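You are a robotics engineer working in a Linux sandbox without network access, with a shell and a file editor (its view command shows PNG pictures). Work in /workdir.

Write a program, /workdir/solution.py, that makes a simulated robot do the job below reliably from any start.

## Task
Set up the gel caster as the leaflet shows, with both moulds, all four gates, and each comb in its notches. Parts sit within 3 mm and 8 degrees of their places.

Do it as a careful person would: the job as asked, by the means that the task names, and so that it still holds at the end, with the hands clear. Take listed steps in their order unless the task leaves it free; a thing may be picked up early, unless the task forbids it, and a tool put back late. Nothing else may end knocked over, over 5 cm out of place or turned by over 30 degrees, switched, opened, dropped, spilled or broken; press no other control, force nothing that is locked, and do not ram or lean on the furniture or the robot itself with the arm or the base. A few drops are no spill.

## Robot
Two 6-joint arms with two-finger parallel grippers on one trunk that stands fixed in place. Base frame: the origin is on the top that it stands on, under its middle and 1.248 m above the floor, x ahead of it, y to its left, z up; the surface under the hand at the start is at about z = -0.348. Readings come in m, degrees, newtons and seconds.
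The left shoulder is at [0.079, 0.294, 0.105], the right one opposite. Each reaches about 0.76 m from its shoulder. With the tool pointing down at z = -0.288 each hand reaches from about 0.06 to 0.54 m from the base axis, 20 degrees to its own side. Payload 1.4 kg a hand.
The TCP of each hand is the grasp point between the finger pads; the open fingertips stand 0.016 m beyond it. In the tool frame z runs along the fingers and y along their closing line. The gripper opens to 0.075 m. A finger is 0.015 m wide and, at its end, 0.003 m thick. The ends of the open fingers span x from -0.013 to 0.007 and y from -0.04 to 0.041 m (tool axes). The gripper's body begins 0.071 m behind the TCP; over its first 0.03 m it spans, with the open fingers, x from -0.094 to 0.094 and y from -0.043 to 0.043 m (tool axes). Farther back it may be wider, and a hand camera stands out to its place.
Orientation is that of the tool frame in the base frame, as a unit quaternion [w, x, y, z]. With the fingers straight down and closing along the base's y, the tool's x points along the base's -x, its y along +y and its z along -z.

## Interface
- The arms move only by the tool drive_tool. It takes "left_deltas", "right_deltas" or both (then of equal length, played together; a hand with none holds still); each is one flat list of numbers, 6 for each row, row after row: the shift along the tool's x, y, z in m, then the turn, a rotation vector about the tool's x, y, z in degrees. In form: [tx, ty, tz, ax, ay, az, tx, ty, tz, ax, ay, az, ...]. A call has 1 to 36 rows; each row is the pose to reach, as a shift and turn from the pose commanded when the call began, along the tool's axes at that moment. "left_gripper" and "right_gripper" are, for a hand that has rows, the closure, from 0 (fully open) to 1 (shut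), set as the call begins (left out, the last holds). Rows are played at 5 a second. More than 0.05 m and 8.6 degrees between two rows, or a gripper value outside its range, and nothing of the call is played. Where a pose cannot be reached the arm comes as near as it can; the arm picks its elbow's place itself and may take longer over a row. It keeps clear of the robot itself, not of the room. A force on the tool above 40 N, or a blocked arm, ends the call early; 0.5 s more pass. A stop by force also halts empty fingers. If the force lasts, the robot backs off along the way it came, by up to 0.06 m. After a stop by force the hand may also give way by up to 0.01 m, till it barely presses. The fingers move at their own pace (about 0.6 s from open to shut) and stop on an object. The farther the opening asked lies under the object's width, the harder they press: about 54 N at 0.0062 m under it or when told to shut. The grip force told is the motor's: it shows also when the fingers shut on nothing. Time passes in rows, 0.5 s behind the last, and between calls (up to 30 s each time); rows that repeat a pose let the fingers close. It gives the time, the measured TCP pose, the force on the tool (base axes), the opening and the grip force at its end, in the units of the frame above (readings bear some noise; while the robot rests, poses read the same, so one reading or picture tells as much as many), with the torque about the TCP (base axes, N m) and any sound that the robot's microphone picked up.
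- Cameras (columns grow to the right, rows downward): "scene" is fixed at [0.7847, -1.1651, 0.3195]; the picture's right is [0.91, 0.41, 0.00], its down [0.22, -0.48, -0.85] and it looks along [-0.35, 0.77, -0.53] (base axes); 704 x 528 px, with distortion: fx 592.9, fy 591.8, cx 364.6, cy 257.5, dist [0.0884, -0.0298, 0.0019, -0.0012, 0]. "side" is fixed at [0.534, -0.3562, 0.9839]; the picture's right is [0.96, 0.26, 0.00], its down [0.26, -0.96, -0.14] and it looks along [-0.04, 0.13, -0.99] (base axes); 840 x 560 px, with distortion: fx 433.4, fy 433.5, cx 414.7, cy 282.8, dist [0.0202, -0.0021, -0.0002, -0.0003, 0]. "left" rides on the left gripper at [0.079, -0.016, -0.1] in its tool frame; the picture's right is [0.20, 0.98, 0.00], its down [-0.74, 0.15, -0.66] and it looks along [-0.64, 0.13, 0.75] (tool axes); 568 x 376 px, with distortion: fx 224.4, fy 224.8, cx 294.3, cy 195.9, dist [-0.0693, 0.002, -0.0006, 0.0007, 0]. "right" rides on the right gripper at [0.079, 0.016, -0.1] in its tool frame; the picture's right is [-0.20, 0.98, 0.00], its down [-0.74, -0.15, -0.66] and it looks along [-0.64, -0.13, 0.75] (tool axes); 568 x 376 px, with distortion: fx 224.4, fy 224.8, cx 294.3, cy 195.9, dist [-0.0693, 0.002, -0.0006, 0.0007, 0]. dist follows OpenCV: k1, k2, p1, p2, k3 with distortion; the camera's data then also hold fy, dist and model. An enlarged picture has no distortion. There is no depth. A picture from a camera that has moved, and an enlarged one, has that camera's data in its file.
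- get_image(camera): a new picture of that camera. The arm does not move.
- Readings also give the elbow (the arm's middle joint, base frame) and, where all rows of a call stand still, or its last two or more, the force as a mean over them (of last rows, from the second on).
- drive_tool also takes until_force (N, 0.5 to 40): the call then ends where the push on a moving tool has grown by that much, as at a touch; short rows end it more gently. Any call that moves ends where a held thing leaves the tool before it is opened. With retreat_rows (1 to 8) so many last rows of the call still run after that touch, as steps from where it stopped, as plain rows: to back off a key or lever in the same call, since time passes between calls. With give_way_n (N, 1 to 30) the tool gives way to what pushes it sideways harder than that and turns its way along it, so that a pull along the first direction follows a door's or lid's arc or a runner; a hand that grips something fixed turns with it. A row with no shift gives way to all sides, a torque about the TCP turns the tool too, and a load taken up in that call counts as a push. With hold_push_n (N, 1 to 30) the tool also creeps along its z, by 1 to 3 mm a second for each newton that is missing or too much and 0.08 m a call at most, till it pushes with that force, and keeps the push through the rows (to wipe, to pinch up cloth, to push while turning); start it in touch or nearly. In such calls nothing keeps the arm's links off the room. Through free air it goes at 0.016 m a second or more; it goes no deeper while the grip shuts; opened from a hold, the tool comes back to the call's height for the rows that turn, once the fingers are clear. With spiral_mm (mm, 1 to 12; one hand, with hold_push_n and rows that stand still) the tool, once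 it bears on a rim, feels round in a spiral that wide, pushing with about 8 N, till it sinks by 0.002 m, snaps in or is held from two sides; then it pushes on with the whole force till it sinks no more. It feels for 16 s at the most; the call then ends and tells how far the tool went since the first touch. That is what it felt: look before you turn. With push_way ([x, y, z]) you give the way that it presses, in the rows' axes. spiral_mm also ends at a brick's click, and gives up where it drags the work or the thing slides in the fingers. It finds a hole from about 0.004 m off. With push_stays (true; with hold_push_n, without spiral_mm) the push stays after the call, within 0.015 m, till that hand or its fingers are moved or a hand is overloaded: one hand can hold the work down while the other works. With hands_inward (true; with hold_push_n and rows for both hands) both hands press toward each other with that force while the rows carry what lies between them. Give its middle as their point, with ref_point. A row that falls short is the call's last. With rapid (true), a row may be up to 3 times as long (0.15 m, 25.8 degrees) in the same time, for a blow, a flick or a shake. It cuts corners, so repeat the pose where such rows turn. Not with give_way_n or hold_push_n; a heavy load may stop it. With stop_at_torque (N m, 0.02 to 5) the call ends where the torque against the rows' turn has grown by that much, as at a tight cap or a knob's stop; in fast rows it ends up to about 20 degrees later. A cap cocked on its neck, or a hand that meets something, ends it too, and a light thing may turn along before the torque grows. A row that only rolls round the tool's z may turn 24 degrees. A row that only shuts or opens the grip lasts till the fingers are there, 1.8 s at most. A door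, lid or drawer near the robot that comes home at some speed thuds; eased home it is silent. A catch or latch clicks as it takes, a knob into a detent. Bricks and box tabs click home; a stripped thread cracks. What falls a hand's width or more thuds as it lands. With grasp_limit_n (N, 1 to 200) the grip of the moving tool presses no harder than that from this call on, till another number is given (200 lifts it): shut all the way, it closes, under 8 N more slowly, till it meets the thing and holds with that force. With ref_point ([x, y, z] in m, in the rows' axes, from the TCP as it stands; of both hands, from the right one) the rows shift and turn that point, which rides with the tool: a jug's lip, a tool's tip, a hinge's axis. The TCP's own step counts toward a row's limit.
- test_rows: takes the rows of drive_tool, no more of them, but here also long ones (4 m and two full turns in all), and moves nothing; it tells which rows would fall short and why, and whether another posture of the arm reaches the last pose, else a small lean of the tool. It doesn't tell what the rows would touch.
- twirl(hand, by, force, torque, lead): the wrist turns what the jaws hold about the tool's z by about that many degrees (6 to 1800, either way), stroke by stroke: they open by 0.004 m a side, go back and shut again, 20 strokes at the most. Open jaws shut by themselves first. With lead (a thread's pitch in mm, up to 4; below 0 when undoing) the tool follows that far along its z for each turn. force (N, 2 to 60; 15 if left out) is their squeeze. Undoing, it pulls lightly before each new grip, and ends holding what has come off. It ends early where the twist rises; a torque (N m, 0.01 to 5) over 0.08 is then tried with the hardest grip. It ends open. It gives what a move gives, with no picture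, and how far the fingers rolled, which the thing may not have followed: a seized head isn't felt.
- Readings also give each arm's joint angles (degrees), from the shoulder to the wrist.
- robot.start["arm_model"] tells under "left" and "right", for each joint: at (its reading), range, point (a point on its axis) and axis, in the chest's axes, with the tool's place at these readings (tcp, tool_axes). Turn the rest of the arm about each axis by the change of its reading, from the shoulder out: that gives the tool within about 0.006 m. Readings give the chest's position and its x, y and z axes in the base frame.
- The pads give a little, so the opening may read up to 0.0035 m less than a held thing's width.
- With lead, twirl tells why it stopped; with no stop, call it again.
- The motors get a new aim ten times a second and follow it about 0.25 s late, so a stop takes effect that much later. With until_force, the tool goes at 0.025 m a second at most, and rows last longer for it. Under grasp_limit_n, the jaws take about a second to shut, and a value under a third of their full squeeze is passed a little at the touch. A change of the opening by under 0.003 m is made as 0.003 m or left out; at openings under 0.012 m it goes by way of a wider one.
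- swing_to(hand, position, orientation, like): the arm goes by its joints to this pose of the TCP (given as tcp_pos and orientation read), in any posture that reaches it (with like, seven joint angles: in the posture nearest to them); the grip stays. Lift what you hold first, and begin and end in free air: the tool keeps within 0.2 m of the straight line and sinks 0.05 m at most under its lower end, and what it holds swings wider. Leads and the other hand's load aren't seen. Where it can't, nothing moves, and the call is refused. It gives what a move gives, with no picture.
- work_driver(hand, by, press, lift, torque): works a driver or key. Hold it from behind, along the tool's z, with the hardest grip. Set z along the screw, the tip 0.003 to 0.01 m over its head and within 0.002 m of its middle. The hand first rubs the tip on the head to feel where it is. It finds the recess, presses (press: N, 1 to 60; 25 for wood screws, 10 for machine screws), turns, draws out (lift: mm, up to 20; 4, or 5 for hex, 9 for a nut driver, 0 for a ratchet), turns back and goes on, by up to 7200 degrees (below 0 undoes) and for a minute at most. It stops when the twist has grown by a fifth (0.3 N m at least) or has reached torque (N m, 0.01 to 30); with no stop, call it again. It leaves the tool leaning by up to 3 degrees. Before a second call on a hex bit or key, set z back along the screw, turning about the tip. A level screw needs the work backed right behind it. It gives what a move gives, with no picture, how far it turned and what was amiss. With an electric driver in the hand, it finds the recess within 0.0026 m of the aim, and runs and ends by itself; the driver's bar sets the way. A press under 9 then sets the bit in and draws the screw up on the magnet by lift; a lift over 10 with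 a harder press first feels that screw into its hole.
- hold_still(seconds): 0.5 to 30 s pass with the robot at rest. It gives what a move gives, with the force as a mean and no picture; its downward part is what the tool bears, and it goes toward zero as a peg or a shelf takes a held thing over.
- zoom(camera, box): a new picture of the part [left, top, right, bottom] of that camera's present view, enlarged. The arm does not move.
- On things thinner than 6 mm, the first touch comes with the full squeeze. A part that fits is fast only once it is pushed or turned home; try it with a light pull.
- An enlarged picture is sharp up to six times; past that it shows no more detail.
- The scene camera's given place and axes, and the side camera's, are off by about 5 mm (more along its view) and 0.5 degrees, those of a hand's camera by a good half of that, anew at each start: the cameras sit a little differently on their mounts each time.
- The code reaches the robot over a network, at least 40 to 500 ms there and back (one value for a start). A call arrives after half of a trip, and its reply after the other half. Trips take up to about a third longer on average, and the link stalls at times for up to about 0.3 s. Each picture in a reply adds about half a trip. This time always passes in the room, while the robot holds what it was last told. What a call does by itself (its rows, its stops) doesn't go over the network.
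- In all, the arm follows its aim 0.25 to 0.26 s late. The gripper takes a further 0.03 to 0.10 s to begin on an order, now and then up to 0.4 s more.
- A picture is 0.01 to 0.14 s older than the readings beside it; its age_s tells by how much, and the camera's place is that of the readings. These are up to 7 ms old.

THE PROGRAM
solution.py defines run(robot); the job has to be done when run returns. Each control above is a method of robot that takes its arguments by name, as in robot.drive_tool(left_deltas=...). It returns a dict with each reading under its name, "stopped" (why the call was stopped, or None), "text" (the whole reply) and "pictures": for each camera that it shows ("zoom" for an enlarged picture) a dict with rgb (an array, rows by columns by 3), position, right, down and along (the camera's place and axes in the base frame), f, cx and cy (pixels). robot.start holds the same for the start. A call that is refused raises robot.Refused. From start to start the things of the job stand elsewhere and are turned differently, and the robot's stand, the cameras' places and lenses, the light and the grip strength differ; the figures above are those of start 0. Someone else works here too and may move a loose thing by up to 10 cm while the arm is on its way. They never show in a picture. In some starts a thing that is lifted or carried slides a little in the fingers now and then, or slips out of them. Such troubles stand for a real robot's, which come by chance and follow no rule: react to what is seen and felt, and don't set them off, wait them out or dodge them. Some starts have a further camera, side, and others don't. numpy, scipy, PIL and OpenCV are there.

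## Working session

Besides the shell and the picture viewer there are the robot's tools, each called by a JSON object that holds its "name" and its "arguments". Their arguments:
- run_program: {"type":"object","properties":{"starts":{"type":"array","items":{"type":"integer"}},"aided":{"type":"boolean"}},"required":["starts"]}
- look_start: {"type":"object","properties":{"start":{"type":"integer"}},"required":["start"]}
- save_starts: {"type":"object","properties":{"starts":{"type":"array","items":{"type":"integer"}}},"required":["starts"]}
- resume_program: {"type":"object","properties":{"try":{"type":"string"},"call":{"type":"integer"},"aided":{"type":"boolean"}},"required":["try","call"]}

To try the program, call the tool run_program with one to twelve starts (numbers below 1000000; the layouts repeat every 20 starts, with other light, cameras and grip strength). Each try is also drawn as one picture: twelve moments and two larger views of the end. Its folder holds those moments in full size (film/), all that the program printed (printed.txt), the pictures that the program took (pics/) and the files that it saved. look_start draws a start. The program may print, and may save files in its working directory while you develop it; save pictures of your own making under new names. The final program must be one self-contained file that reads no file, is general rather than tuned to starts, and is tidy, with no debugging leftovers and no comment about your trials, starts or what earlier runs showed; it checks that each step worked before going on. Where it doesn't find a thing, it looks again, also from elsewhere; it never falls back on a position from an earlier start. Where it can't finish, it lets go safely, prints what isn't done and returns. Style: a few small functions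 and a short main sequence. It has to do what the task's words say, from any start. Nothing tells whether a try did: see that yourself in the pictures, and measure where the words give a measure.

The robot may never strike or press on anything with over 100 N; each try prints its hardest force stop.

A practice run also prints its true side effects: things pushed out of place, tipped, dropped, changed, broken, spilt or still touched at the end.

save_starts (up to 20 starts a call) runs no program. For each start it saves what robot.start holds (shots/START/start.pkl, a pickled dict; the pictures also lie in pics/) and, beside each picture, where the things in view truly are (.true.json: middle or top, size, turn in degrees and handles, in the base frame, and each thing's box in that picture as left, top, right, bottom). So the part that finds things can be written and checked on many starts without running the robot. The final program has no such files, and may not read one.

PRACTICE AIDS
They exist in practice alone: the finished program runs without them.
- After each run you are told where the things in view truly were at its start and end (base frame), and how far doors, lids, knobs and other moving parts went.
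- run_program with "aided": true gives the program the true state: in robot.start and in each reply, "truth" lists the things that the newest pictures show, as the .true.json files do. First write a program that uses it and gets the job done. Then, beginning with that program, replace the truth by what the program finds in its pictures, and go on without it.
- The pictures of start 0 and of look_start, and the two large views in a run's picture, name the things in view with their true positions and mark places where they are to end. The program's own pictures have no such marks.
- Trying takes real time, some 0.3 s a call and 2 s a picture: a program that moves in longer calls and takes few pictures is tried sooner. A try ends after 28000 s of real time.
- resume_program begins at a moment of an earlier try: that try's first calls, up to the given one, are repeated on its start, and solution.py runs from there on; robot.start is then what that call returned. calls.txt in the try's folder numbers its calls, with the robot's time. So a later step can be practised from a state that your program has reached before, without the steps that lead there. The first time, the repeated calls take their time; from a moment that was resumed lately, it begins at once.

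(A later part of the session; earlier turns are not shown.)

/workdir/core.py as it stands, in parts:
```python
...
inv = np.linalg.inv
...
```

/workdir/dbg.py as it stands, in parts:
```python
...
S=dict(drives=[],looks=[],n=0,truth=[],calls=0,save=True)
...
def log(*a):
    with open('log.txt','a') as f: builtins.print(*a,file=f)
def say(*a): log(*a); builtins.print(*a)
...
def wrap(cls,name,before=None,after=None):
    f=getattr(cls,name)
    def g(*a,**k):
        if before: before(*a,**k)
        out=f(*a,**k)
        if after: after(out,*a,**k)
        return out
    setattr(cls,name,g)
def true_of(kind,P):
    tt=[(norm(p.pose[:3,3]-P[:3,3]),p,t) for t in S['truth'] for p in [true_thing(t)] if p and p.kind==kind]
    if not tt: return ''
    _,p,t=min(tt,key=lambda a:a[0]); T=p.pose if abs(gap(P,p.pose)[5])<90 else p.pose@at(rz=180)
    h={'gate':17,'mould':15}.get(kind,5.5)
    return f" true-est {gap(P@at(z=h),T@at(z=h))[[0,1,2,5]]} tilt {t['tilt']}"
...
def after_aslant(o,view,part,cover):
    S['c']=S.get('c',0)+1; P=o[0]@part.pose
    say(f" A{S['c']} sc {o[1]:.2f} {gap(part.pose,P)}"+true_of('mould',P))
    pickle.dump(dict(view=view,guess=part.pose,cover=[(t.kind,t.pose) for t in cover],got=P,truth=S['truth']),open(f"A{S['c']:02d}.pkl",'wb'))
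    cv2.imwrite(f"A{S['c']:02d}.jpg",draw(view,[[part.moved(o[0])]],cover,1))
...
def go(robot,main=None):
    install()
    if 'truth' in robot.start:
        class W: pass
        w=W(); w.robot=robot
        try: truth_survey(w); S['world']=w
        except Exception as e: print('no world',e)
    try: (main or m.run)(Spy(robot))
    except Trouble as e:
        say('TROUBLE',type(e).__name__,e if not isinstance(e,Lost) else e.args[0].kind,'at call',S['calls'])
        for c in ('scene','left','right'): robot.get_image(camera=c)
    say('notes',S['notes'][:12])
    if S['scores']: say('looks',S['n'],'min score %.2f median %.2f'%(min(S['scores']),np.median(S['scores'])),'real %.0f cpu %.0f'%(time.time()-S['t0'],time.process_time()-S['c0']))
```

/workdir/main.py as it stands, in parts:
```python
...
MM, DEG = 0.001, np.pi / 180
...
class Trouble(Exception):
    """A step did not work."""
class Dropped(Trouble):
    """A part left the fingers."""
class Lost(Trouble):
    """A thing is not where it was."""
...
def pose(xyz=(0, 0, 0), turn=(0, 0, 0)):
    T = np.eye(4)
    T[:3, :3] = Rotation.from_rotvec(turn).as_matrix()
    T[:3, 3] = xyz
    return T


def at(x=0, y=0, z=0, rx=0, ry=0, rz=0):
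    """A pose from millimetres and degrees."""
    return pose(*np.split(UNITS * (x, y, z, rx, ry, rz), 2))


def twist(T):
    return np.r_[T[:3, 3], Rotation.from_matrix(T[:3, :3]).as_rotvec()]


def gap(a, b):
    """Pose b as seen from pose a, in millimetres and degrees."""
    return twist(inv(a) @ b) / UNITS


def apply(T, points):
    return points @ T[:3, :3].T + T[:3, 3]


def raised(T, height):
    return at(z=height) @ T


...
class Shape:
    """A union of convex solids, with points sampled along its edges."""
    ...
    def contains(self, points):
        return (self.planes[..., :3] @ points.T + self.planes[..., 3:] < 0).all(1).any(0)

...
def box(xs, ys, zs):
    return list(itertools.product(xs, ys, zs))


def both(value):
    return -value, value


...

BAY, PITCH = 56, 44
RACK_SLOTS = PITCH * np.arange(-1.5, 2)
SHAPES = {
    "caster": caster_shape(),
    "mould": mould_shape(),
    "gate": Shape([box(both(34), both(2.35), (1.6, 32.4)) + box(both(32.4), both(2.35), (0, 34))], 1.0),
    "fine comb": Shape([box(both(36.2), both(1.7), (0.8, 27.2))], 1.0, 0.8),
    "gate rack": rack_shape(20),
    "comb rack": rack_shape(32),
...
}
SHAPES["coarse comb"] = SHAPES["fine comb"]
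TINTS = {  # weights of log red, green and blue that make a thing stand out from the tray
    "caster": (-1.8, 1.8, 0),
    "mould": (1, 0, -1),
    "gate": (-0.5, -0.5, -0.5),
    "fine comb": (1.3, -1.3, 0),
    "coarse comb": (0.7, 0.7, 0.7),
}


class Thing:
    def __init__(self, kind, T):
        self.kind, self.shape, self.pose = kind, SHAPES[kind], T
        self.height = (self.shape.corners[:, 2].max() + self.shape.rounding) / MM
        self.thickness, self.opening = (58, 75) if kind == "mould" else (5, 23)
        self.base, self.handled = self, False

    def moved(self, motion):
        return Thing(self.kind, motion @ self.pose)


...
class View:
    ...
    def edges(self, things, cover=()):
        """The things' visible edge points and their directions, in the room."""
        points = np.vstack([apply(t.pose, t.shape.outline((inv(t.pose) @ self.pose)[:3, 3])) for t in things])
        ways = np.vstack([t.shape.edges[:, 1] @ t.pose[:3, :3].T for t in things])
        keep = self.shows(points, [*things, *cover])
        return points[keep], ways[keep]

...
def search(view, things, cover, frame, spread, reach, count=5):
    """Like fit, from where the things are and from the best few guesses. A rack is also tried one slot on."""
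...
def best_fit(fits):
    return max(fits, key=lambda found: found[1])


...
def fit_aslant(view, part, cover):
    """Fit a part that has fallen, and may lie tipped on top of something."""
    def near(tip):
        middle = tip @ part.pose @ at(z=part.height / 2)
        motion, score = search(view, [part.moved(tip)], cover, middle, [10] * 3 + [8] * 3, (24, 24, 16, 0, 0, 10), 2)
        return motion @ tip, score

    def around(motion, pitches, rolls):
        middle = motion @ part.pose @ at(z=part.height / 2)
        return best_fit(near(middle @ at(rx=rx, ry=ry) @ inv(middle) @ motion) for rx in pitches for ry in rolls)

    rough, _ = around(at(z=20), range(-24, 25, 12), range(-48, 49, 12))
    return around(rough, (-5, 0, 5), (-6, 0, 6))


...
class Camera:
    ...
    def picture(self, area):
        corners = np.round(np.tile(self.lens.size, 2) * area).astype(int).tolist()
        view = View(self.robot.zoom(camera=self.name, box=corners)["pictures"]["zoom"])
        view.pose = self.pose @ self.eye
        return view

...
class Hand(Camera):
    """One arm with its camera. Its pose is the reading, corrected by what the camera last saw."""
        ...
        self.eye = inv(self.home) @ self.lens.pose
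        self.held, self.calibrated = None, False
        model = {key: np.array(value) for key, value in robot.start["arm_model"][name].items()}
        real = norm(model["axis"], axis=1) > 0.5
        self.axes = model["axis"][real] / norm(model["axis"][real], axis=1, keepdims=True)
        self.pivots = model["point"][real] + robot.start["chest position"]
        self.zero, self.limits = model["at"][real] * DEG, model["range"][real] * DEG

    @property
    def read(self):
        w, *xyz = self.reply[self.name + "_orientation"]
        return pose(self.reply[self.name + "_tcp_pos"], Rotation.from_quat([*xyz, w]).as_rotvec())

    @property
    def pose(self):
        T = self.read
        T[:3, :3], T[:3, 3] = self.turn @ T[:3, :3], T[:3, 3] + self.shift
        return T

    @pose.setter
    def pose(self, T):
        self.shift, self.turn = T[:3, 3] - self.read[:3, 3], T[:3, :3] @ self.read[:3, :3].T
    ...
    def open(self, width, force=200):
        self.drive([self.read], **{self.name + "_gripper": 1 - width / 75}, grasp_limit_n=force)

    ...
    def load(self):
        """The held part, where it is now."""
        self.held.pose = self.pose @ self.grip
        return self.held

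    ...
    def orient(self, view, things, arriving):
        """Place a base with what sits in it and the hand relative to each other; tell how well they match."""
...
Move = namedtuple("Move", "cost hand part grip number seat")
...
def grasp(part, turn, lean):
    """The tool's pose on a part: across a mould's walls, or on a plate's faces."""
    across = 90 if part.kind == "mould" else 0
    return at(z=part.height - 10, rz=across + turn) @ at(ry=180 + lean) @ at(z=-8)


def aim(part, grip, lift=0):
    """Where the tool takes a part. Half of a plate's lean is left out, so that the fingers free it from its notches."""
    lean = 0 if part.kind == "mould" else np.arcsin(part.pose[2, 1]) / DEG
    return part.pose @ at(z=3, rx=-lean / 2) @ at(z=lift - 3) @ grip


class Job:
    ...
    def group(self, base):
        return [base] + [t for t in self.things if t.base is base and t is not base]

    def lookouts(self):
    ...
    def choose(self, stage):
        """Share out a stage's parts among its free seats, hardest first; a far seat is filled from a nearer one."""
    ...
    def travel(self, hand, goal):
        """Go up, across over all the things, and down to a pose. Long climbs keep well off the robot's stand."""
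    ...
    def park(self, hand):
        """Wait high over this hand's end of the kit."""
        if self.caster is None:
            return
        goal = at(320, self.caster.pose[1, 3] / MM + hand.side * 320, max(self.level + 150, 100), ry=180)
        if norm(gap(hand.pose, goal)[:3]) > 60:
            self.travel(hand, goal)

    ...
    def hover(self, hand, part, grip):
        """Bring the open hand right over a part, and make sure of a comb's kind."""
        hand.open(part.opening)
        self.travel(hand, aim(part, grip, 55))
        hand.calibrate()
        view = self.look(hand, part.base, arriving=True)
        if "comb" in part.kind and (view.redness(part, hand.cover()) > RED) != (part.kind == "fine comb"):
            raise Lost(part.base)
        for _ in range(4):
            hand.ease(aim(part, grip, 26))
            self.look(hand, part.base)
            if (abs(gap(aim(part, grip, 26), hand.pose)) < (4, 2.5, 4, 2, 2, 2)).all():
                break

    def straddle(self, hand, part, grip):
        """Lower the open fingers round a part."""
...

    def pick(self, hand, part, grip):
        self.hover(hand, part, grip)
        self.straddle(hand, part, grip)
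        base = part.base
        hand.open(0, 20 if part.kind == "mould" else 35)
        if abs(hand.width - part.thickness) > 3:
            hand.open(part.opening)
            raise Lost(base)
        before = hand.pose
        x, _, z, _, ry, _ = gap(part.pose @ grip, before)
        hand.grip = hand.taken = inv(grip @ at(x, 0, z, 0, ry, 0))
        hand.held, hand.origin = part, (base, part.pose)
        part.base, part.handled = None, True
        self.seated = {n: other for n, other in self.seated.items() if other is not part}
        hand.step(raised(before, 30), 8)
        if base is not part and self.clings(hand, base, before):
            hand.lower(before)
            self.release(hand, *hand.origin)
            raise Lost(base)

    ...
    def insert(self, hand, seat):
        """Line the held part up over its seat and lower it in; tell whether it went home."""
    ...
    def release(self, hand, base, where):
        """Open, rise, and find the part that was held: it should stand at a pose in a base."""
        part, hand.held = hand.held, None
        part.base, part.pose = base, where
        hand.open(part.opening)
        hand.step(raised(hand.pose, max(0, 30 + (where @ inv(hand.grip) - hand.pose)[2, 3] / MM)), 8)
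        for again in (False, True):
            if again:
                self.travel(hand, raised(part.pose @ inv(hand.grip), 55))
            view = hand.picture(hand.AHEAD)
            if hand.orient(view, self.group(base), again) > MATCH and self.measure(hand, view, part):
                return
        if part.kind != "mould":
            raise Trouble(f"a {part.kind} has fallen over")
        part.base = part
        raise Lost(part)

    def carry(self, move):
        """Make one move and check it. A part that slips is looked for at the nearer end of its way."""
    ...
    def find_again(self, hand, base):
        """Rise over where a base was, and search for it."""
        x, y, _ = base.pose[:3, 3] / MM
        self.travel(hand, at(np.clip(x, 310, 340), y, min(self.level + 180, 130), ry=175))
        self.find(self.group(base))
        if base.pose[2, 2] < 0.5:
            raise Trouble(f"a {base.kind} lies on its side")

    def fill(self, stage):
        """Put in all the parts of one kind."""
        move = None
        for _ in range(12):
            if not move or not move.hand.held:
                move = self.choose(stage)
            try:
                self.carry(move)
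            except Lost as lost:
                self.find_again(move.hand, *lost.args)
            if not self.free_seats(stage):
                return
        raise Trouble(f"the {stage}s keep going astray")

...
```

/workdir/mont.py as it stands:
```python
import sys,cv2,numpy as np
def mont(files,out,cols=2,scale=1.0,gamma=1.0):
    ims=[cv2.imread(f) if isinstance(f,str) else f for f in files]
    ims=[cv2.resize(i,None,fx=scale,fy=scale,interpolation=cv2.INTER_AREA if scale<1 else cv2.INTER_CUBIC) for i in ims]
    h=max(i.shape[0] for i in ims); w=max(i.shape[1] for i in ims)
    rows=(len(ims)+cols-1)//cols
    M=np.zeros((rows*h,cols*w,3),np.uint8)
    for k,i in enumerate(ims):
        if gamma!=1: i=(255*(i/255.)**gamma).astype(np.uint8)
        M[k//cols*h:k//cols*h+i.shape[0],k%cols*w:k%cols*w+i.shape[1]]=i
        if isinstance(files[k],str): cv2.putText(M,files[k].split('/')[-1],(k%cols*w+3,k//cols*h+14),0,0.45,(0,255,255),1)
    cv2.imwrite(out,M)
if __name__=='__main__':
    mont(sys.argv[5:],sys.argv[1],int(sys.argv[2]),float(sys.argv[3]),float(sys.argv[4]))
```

View /workdir/v/rect.png

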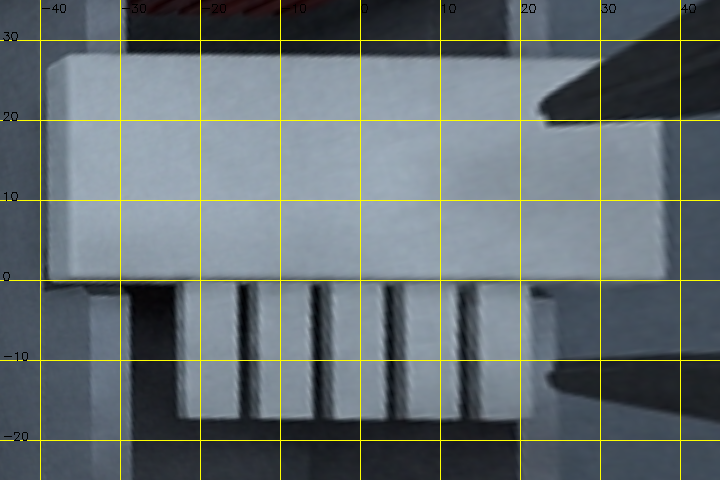

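```bash
cd /workdir && cp main.py main_v8.py && cat > e44.py <<'EOF'
s=open('main_v8.py').read()
def rep(a,b):
    global s
    assert s.count(a)==1,(s.count(a),a); s=s.replace(a,b)
rep('''BAY, PITCH = 56, 44
''','''def toppled(height):
    """The pose of a plate that lies on a face round the origin, its top edge toward x."""
    return at(-height / 2, 0, 2.5, ry=90) @ at(rz=90)


def fallen_shape(solids, height, rounding=0.0):
    return Shape([apply(toppled(height), np.array(s) * MM) / MM for s in solids], 1.0, rounding)


GATE = box(both(34), both(2.35), (1.6, 32.4)) + box(both(32.4), both(2.35), (0, 34))
BAR, TEETH = box(both(36.2), both(1.7), (0.8, 27.2)), box(both(20.7), both(0.3), (-16.2, 1))
BAY, PITCH = 56, 44
''')
rep('''    "gate": Shape([box(both(34), both(2.35), (1.6, 32.4)) + box(both(32.4), both(2.35), (0, 34))], 1.0),
    "fine comb": Shape([box(both(36.2), both(1.7), (0.8, 27.2))], 1.0, 0.8),
''','''    "gate": Shape([GATE], 1.0),
    "fallen gate": fallen_shape([GATE], 34),
    **dict.fromkeys(("fine comb", "coarse comb"), Shape([BAR], 1.0, 0.8)),
    **dict.fromkeys(("fallen fine comb", "fallen coarse comb"), fallen_shape([BAR, TEETH], 28, 0.8)),
''')
rep('''SHAPES["coarse comb"] = SHAPES["fine comb"]
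''','')
rep('''    "coarse comb": (0.7, 0.7, 0.7),
}
''','''    "coarse comb": (0.7, 0.7, 0.7),
}
TINTS.update({"fallen " + kind: tint for kind, tint in TINTS.items()})
WIDE = {"mould": 58, "fallen gate": 34, "fallen fine comb": 28, "fallen coarse comb": 28}  # taken across their x
''')
rep('''        self.thickness, self.opening = (58, 75) if kind == "mould" else (5, 23)
''','''        self.thickness = WIDE.get(kind, 5)
        self.opening = min(75, self.thickness + 18)
''')
rep('''    def moved(self, motion):
''','''    @property
    def fallen(self):
        return self.kind not in WIDE and self.base is self

    def moved(self, motion):
''')
rep('''    return around(rough, (-5, 0, 5), (-6, 0, 6))
''','''    return best_fit(around(rough @ part.pose @ at(rz=turn) @ inv(part.pose), (-5, 0, 5), (-6, 0, 6)) for turn in (0, 180))
''')
rep('''    lean = 0 if part.kind == "mould" else np.arcsin(part.pose[2, 1]) / DEG
''','''    lean = 0 if part.kind in WIDE or part.fallen else np.arcsin(part.pose[2, 1]) / DEG
''')
rep('''        if "comb" in part.kind and (view.redness''','''        if "comb" in part.kind and not part.handled and (view.redness''')
rep('''    def pick(self, hand, part, grip):
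        self.hover(hand, part, grip)
        self.straddle(hand, part, grip)
        base = part.base
        hand.open(0, 20 if part.kind == "mould" else 35)
        if abs(hand.width - part.thickness) > 3:
            hand.open(part.opening)
            raise Lost(base)
        before = hand.pose
        x, _, z, _, ry, _ = gap(part.pose @ grip, before)
        hand.grip = hand.taken = inv(grip @ at(x, 0, z, 0, ry, 0))
        hand.held, hand.origin = part, (base, part.pose)
        part.base, part.handled = None, True
        self.seated = {n: other for n, other in self.seated.items() if other is not part}
        hand.step''','''    def take(self, hand, part, grip):
        """Shut the fingers on a part."""
        self.hover(hand, part, grip)
        self.straddle(hand, part, grip)
        hand.open(0, 20 if part.kind in WIDE else 35)
        if abs(hand.width - part.thickness) > 3:
            hand.open(part.opening)
            raise Lost(part.base)
        x, _, z, _, ry, _ = gap(part.pose @ grip, hand.pose)
        hand.grip = hand.taken = inv(grip @ at(x, 0, z, 0, ry, 0))
        hand.held, hand.origin = part, (part.base, part.pose)
        part.base, part.handled = None, True
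        self.seated = {n: other for n, other in self.seated.items() if other is not part}

    def pick(self, hand, part, grip):
        """Take a part and lift it clear of its base."""
        self.take(hand, part, grip)
        base, before = hand.origin[0], hand.pose
        hand.step''')
rep('''        if base.pose[2, 2] < 0.5:
            raise Trouble(f"a {base.kind} lies on its side")
''','''        if base.kind == "mould" and base.pose[2, 2] < 0.5:
            raise Trouble("a mould lies on its side")

    def plan_rescue(self, flat):
        """The grasp across one end of a fallen plate that the joints allow and that keeps best off the other things."""
        moves, end = [], flat.shape.corners[:, 1].max() / MM - 5
        for hand, turn, lean, tilt in itertools.product(self.hands, (90, -90), (-20, -10, 0, 10), (0, -15, 15)):
            grip = at(y=-hand.side * end, rz=turn) @ at(rx=tilt) @ at(ry=180 + lean) @ at(z=-15)
            fingers = np.vstack([apply(flat.pose @ grip @ at(y=side * flat.opening / 2), SHAPES[name].edges[:, 0])
                                 for name, side in (("finger+", 1), ("finger-", -1))])
            touches = sum(t.shape.contains(apply(inv(t.pose), fingers)).sum() for t in self.things if t.base)
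            room = min(hand.room(aim(flat, grip, lift)) for lift in (0, 55))
            slant = np.arccos(-(flat.pose @ grip)[2, 2]) / DEG
            moves.append(Move(5 * max(0, 14 - room) + touches + abs(tilt) + abs(lean) / 4 + 2 * max(0, slant - 30),
                              hand, flat, grip, None, None))
        return min(moves, key=cost)

    def offer(self, hand, part):
        """Find a fallen plate, lift it by its long edges, and hold it out to the other hand."""
        flat = Thing("fallen " + part.kind, part.pose)
        flat.handled = True
        self.find_again(hand, flat)
        price, giver, _, grip, _, _ = self.plan_rescue(flat)
        if price > 110:
            raise Trouble(f"no hand gets at a {flat.kind}")
        self.park(self.hands[giver is self.hands[0]])
        shown = at(330, -20 * giver.side, 120, rz=22 * giver.side) @ at(rx=25 * giver.side) @ at(rz=90 - 90 * giver.side)
        try:
            self.pick(giver, flat, grip)
            self.travel(giver, at(320, 100 * giver.side, 125) @ pose(turn=twist(giver.pose)[3:]))
            giver.move(shown @ inv(giver.grip @ toppled(part.height)))
        except Dropped:
            giver.held = None
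            raise Lost(part)
        motion, _ = search(giver.picture(giver.AHEAD), [giver.load()], giver.fingers(), giver.pose @ at(z=13),
                           (3, 1, 2, 8, 8, 1), (4, 0, 0, 15, 15, 0))
        part.pose = motion @ flat.pose @ toppled(part.height)

    def rescue(self, move):
        """Pass a fallen plate from hand to hand, so that it is held by its faces again; give the move that follows."""
        part = move.part
        if not any(hand.held for hand in self.hands):
            self.offer(move.hand, part)
        giver, taker = sorted(self.hands, key=lambda hand: not hand.held)
        grip = at(x=4 * giver.side) @ grasp(part, 90 - 90 * giver.side, -10)
        self.take(taker, part, grip)
        flat, giver.held = giver.held, None
        giver.open(flat.opening)
        giver.move(giver.pose @ at(z=-70), 10)
        self.park(giver)
        seats = [move.seat @ at(rz=flip) for flip in (0, 180)]
        return move._replace(hand=taker, seat=max(seats, key=lambda seat: taker.room(self.caster.pose @ seat @ grip)))
''')
rep('''            if not move or not move.hand.held:
                move = self.choose(stage)
            try:
                self.carry(move)
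            except Lost as lost:
                self.find_again(move.hand, *lost.args)
''','''            if not any(hand.held for hand in self.hands):
                move = self.choose(stage)
            try:
                if move.part.fallen:
                    move = self.rescue(move)
                self.carry(move)
            except Lost as lost:
                if not move.part.fallen:
                    self.find_again(move.hand, *lost.args)
''')
rep('''        if part.kind != "mould":
            raise Trouble(f"a {part.kind} has fallen over")
''','')
rep("for t in self.things if t.base)","for t in self.things\n                          if t.kind not in flat.kind or not t.fallen)")
open('main.py','w').write(s)
EOF
python3 e44.py && cat > inj3.py <<'EOF'
"""dev only: drop plates on purpose somewhere on their way"""
import os, pickle, dbg, main as m
from main import *
def go(robot,stages=('mould','gate','comb'),where=(0,1),which=None):
    s=int(os.getcwd().split('start')[1]); rng=np.random.default_rng(s); count={}
    place=m.Job.place
    def p(job,hand,seat):
        part=hand.held
        if part.kind!='mould': count[part]=count.get(part,0)+1
        if count.get(part)==1 and (which is None or len(count) in which(s)):
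            goal=raised(job.caster.pose@seat,50)@inv(hand.grip); u=rng.uniform(*where); u=(1-np.cos(np.pi*u))/2
            T=hand.pose@at(*gap(hand.pose,goal)*u); T[2,3]=(job.level+115)*MM
            job.travel(hand,T@at(rx=rng.normal()*3,ry=rng.normal()*4))
            hand.held=None; hand.open(12); hand.held=part; dbg.say('INJECT',part.kind,'%.2f'%u,'call',dbg.S['calls']); raise Dropped('injected')
        return place(job,hand,seat)
    m.Job.place=p
    fill=m.Job.fill
    def f(job,stage):
        if stage in stages: fill(job,stage)
    m.Job.fill=f
    dbg.wrap(m.Job,'plan_rescue',after=lambda mv,job,flat:dbg.say(' plan %.0f'%mv.cost,mv.hand.name,'at',gap(job.caster.pose,flat.pose)[:3],'up',flat.pose[2,:3].round(2).tolist()))
    dbg.wrap(m.Job,'take',before=lambda job,hand,part,grip:(dbg.S.update(goal=(part.base,inv(part.base.pose)@part.pose),aim=(part,grip)),dbg.log('TAKE',hand.name,part.kind)))
    dbg.wrap(m.Job,'rescue',after=lambda *a:dbg.say(' RESCUED',dbg.S['calls']))
    dbg.go(robot)
EOF
python3 - <<'EOF'
import re
s=open('/workdir/dbg.py').read()
s=s.replace('''say(f" A{S['c']} sc {o[1]:.2f} {gap(part.pose,P)}"+true_of('mould',P))''','''log(f" A{S['c']} sc {o[1]:.2f} {gap(part.pose,P)}")''')
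s=s.replace("say('notes',S['notes'][:12])","say('notes',[n[:60] for n in S['notes'][:8]])")
open('/workdir/dbg.py','w').write(s)
EOF
cat > solution.py <<'EOF'
import sys
sys.path.insert(0, '/workdir')
import inj3
def run(robot):
    inj3.go(robot,stages=('gate',),where=(0.35,0.5),which=lambda s:(1,2))
EOF
python3 - <<'EOF'
import sys; sys.path.insert(0,'/workdir')
from main import *
import pickle
class R: pass
r=R(); r.start=pickle.load(open('/workdir/shots/0/start.pkl','rb')); H=[Hand(r,n) for n in ('left','right')]
print(toppled(28).round(3), len(SHAPES['fallen fine comb'].edges), len(SHAPES['fine comb'].edges))
for giver,taker in (H,H[::-1]):
    shown = at(330, -20 * giver.side, 120, rz=22 * giver.side) @ at(rx=25 * giver.side) @ at(rz=90 - 90 * giver.side)
    part=Thing('fine comb',shown)
    for turn in (90,-90):
        G=[shown@inv(toppled(28))@at(y=-giver.side * 31, rz=turn) @ at(ry=180 + lean) @ at(z=-15) for lean in (-20,0,10)]
        print(G[1][:3,3].round(3),G[1][:3,2].round(2),[round(giver.room(g)) for g in G])
    g=at(x=4 * giver.side) @ grasp(part, 90 - 90 * giver.side, -10); T=aim(part,g)
    print('taker',T[:3,3].round(3),T[:3,0].round(2),[round(taker.room(aim(part,g,l))) for l in (0,55)])
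EOF
```

```text
[[ 0.    -0.     1.    -0.014]
 [ 1.     0.     0.     0.   ]
 [-0.     1.     0.     0.002]
 [ 0.     0.     0.     1.   ]] 556 404
[ 0.299 -0.027  0.138] [ 0.34 -0.84 -0.42] [29, 37, 43]
[ 0.299 -0.027  0.138] [ 0.34 -0.84 -0.42] [13, 22, 26]
taker [ 0.337 -0.029  0.143] [-0.94 -0.3  -0.16] [24, 10]
[0.299 0.027 0.138] [ 0.34  0.84 -0.42] [13, 22, 26]
[0.299 0.027 0.138] [ 0.34  0.84 -0.42] [29, 37, 43]
taker [0.337 0.029 0.143] [-0.94  0.3  -0.16] [24, 10]
```

{"name": "run_program", "arguments": {"starts": [600,609]}}

```text
start 600: the program ran to its end; ended at 559 s after 248 calls; force stops 0; side effects: none; picture: runs/032_start600/film.png
truly, at the start (base frame, m): gel mould middle [0.353, -0.155, -0.329], turned 90.0 degrees; casting gate middle [0.409, -0.28, -0.316], turned 90.0 degrees; coarse comb middle [0.409, 0.36, -0.315], turned 90.0 degrees; casting gate middle [0.365, -0.28, -0.316], turned 90.0 degrees; fine comb middle [0.365, 0.36, -0.315], turned 90.0 degrees; gel mould middle [0.353, 0.235, -0.329], turned 90.0 degrees; casting gate middle [0.321, -0.28, -0.316], turned 90.0 degrees; fine comb middle [0.277, 0.36, -0.315], turned 90.0 degrees; casting gate middle [0.277, -0.28, -0.316], turned 90.0 degrees; coarse comb middle [0.321, 0.36, -0.315], turned 90.0 degrees; foil cap middle [0.035, -0.225, -0.182], turned -85.0 degrees
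truly, at the end (base frame, m): gel mould middle [0.353, -0.155, -0.329], turned 90.0 degrees; casting gate middle [0.409, -0.28, -0.316], turned 90.0 degrees; coarse comb middle [0.409, 0.36, -0.315], turned 90.0 degrees; casting gate middle [0.365, -0.28, -0.316], turned 90.0 degrees; fine comb middle [0.365, 0.36, -0.315], turned 90.0 degrees; gel mould middle [0.353, 0.235, -0.329], turned 90.0 degrees; casting gate middle [0.407, 0.096, -0.31], turned 90.0 degrees; fine comb middle [0.277, 0.36, -0.315], turned 90.0 degrees; casting gate middle [0.32, -0.149, -0.321], turned 92.0 degrees; coarse comb middle [0.321, 0.36, -0.315], turned 90.0 degrees; foil cap middle [0.035, -0.225, -0.182], turned -85.0 degrees; remote control middle [-0.02, -0.515, 0.01], turned -98.0 degrees; comb holder middle [0.343, 0.36, -0.328], turned 90.0 degrees; gate holder middle [0.343, -0.28, -0.334], turned 90.0 degrees
INJECT gate 0.32 call 44
Stopped: the gates keep going astray.
Not in place: mould, mould, gate, gate, gate, coarse comb, fine comb, fine comb, coarse comb
notes ['#92 find gate rack', '#108 find gate rack', '#124 find gate rack', '#140 find gate rack', '#156 find gate rack', '#174 find gate rack', '#190 find gate rack', '#208 find gate rack']
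looks 51 min score 0.00 median 0.67 real 540 cpu 181

start 609: the program ran to its end; ended at 249 s after 124 calls; force stops 4, the hardest at 65 N; side effects: none; picture: runs/032_start609/film.png
truly, at the start (base frame, m): gel mould middle [0.297, 0.205, 0.019], turned -90.0 degrees; casting gate middle [0.241, 0.33, 0.032], turned -90.0 degrees; coarse comb middle [0.241, -0.31, 0.033], turned -90.0 degrees; casting gate middle [0.285, 0.33, 0.032], turned -90.0 degrees; fine comb middle [0.285, -0.31, 0.033], turned -90.0 degrees; gel mould middle [0.297, -0.185, 0.019], turned -90.0 degrees; casting gate middle [0.329, 0.33, 0.032], turned -90.0 degrees; fine comb middle [0.373, -0.31, 0.033], turned -90.0 degrees; casting gate middle [0.373, 0.33, 0.032], turned -90.0 degrees; coarse comb middle [0.329, -0.31, 0.033], turned -90.0 degrees; comb holder middle [0.307, -0.31, 0.02], turned -90.0 degrees; gate holder middle [0.307, 0.33, 0.014], turned -90.0 degrees; foil cap middle [0.615, 0.275, 0.166], turned 95.0 degrees; gel caster middle [0.288, 0.01, 0.023], turned -90.0 degrees; gel kit tray middle [0.307, 0.01, 0.006], turned -90.0 degrees; conical flask middle [0.615, 0.275, 0.088], turned 95.0 degrees
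truly, at the end (base frame, m): gel mould middle [0.297, 0.205, 0.019], turned -90.0 degrees; casting gate middle [0.251, 0.328, 0.032], turned -88.0 degrees; coarse comb middle [0.241, -0.31, 0.033], turned -90.0 degrees; casting gate middle [0.29, 0.329, 0.032], turned -88.0 degrees; fine comb middle [0.285, -0.31, 0.033], turned -90.0 degrees; gel mould middle [0.297, -0.185, 0.019], turned -90.0 degrees; casting gate middle [0.378, 0.144, 0.007], turned 174.0 degrees; fine comb middle [0.373, -0.31, 0.033], turned -90.0 degrees; casting gate middle [0.38, 0.332, 0.032], turned -88.0 degrees; coarse comb middle [0.329, -0.31, 0.033], turned -90.0 degrees; gate holder middle [0.314, 0.329, 0.014], turned -88.0 degrees; comb holder middle [0.307, -0.31, 0.02], turned -90.0 degrees; foil cap middle [0.615, 0.275, 0.166], turned 95.0 degrees; conical flask middle [0.615, 0.275, 0.088], turned 95.0 degrees; gel caster middle [0.288, 0.01, 0.023], turned -90.0 degrees; gel kit tray middle [0.307, 0.01, 0.006], turned -90.0 degrees
truly, parts that move: film box flap turns from 0 (shut) to 120 (open) degrees: 16 at the start, 16 to 16 on the way, 16 at the end
INJECT gate 0.43 call 40
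 plan 7 right at [314.9 -20.2 18.3] up [0.03, -0.06, 1.0]
 plan 0 left at [-314.6 -36.9 30.1] up [0.1, -0.17, 0.98]
 plan 0 left at [-276.8 -22.4 30.9] up [-0.22, -0.39, 0.89]
 plan 33 left at [-241.7 -34.6 -36.7] up [0.35, -0.16, 0.92]
 plan 0 left at [-220.1 -40.2 19.7] up [-0.45, -0.22, 0.87]
 plan 576 left at [320.0 99.2 3.9] up [-0.87, 0.05, 0.49]
Stopped: no hand gets at a fallen gate.
Not in place: mould, mould, gate, gate, gate, gate, coarse comb, fine comb, fine comb, coarse comb
notes ['#45 find fallen gate', '#52 find fallen gate', '#76 find fallen gate', '#94 find fallen gate', '#102 left hand out of reach, approached as far as the arm ca', 'refined fallen gate 0.62>0.66', '#104 left hand out of reach, approached as far as the arm ca', '#106 stopped in row 4 (left hand): the force on the tool pas']
looks 26 min score 0.00 median 0.67 real 329 cpu 144
```

```bash
cd /workdir && cp main_v8.py solution.py; grep -A12 INJECT runs/032_start600/log.txt | cut -c1-130; grep -E "^ C|^ A|FIND" runs/032_start609/log.txt | cut -c1-70 | sed -n 6,24p; ls runs/032_start609/A*.jpg | head -20 | tr '\n' ' '; python3 mont.py v/m609.png 4 0.62 1.0 $(ls runs/032_start609/A*.jpg | head -4) $(ls runs/032_start600/L00[4-7].jpg)
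```

```text
INJECT gate 0.32 call 44
RELEASE gate rack [-112.1 50.8 74.2 -0.3 2.1 -1.5]
   #45 t82 r rows 2 d [-0.0 0.0 -0.0 -0.0 0.0 0.0] F [-0.7 -0.6 1.2] w 23.2 g 0  
   #46 t84 r rows 2 d [0.0 0.0 0.0 -0.0 0.0 0.0] F [0.2 -0.5 0.7] w 23.2 g 0  
 L5 #47 r gate rack sc 0.00 corr [3.8 0.2 -2.7] base [338.6 -270.9 -85.8]
   #48 t86 r rows 6 d [110.7 47.8 -32.3 -0.4 2.2 -1.4] F [-0.3 1.1 1.0] w 23.2 g 0  
 L6 #49 r gate rack sc 0.72 corr [4.9 0.2 -2.3] base [382.3 -268.4 -86.2]
    measure 0.79 [-0.5 0.2 0.2 0.4 0.7 0.1] True
PICK right gate [316.8 -272.1 -331.8] lean -25
TAKE right gate
   #50 t94 r rows 2 d [0.0 0.0 0.0 -0.0 -0.0 0.0] F [0.4 0.2 0.9] w 23.2 g 0  
   #51 t96 r rows 3 d [-1.0 -43.8 -2.0 0.5 0.3 -0.6] F [-0.5 -1.1 0.8] w 23.2 g 0  
 L7 #52 r gate rack sc 0.69 corr [4.4 0.4 -2.0] base [386.6 -271.0 -86.0] hand [-24.5 1.5 -47.1 -0.1 -0.1 -0.6]
FIND fallen gate
 A6 sc 0.71 [23.3 -23.5 18.3 -3.5 -1.9 -2.5]
FIND fallen gate
 A7 sc 0.75 [14.4 13.9 30.1 -10.3 13.2 -166.9]
FIND fallen gate
 A8 sc 0.67 [-4.9 12.6 30.9 -21.5 15.7 -12.1]
FIND fallen gate
 A9 sc 0.74 [-10.7 8.4 -36.7 30.4 -15.5 171.8]
FIND fallen gate
 A10 sc 0.70 [-7.4 13.4 19.7 -13.6 26.7 1.4]
FIND fallen gate
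 A11 sc 0.79 [22.9 18.1 3.9 2.8 60.3 1.0]
runs/032_start609/A06.jpg runs/032_start609/A07.jpg runs/032_start609/A08.jpg runs/032_start609/A09.jpg runs/032_start609/A10.jpg runs/032_start609/A11.jpg 
```

View /workdir/v/m609.png

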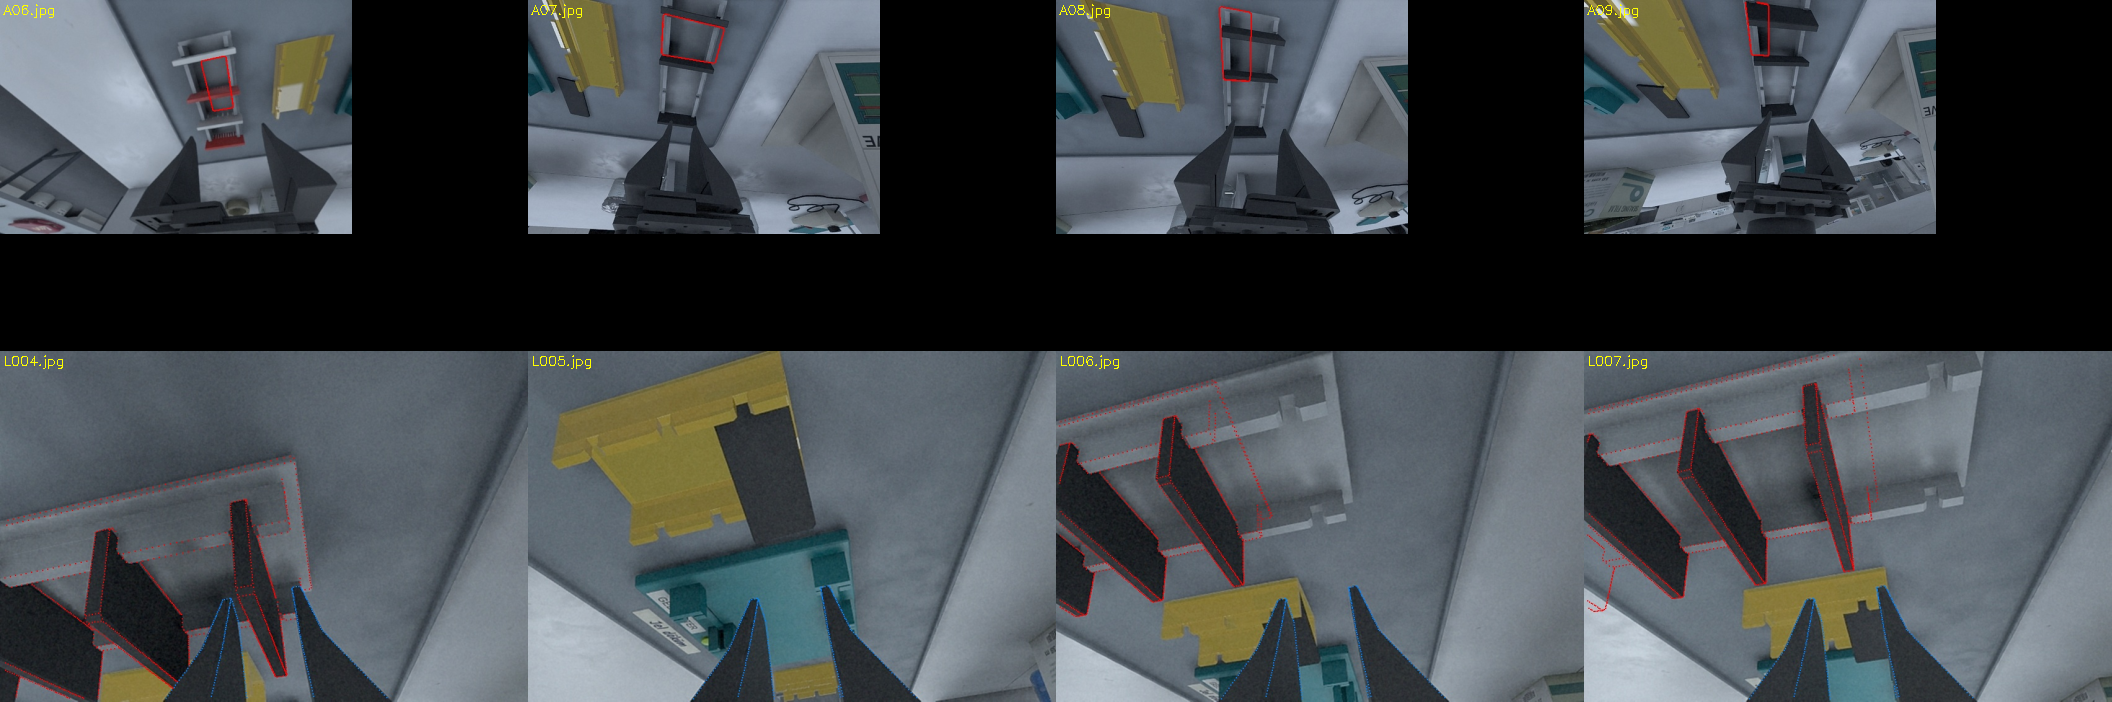

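```bash
cd /workdir && cat >> e44.py <<'EOF'
rep('''        part, hand.held = hand.held, None
        part.base, part.pose = base, where
''','''        part, hand.held = hand.load(), None
        last, part.base, part.pose = part.pose, base, where
        things = [t for t in self.group(base) if t is not part or "rack" not in base.kind]
''')
rep('''hand.orient(view, self.group(base), again)''','''hand.orient(view, things, again)''')
rep('''        part.base = part
        raise Lost(part)
''','''        part.base, part.pose = part, last
        raise Lost(part)
''')
open('main.py','w').write(s)
EOF
python3 e44.py && cat > inj4.py <<'EOF'
"""dev only: collect pictures of dropped plates"""
import os, pickle, dbg, main as m
from main import *
def go(robot):
    s=int(os.getcwd().split('start')[1]); rng=np.random.default_rng(s); count={}; N=[0]
    place=m.Job.place
    def p(job,hand,seat):
        part=hand.held; count[part]=count.get(part,0)+1
        if part.kind!='mould' and count[part]==1 and rng.random()<(0.5 if part.kind=='gate' else 0.8):
            goal=raised(job.caster.pose@seat,50)@inv(hand.grip); u=rng.uniform(0,1); u=(1-np.cos(np.pi*u))/2
            T=hand.pose@at(*gap(hand.pose,goal)*u); T[2,3]=(job.level+115)*MM
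            job.travel(hand,T@at(rx=rng.normal()*3,ry=rng.normal()*4))
            hand.held=None; hand.open(12); hand.held=part; dbg.log('INJECT',part.kind,'%.2f'%u,'call',dbg.S['calls']); raise Dropped('injected')
        return place(job,hand,seat)
    m.Job.place=p
    def rescue(job,move):
        hand,part=move.hand,move.part; x,y,_=part.pose[:3,3]/MM
        job.travel(hand,at(np.clip(x,310,340),y,min(job.level+180,130),ry=175))
        W,H=hand.lens.size; pics=[]
        for b in ((0,0,1,1),(.2,0,.8,.6),(0,0,.55,.55),(.45,0,1,.55),(0,.3,.55,.85),(.45,.3,1,.85)):
            pics.append(hand.robot.zoom(camera=hand.name,box=np.round(np.array(b)*[W,H,W,H]).astype(int).tolist())['pictures']['zoom'])
        N[0]+=1
        pickle.dump(dict(kind=part.kind,last=part.pose,pics=pics,things=[(t.kind,t.pose) for t in job.things if t is not part],level=job.level,hand=hand.name,pose=hand.pose,eye=hand.eye,reply={k:v for k,v in hand.reply.items() if k!='pictures'},start={k:v for k,v in robot.start.items()},truth=dbg.S['truth']),open(f'D{N[0]}.pkl','wb'))
        job.things.remove(part); job.seated[move.number]=part; raise Lost(part)
    m.Job.rescue=rescue
    plan=m.Job.plan
    m.Job.plan=lambda job,part,n: plan(job,part,n) if part in job.things else Move(1e3,None,part,None,n,None)
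    dbg.go(robot)
EOF
cat > solution.py <<'EOF'
import sys
sys.path.insert(0, '/workdir')
import inj4
def run(robot):
    inj4.go(robot)
EOF
```

```text
(no output)
```

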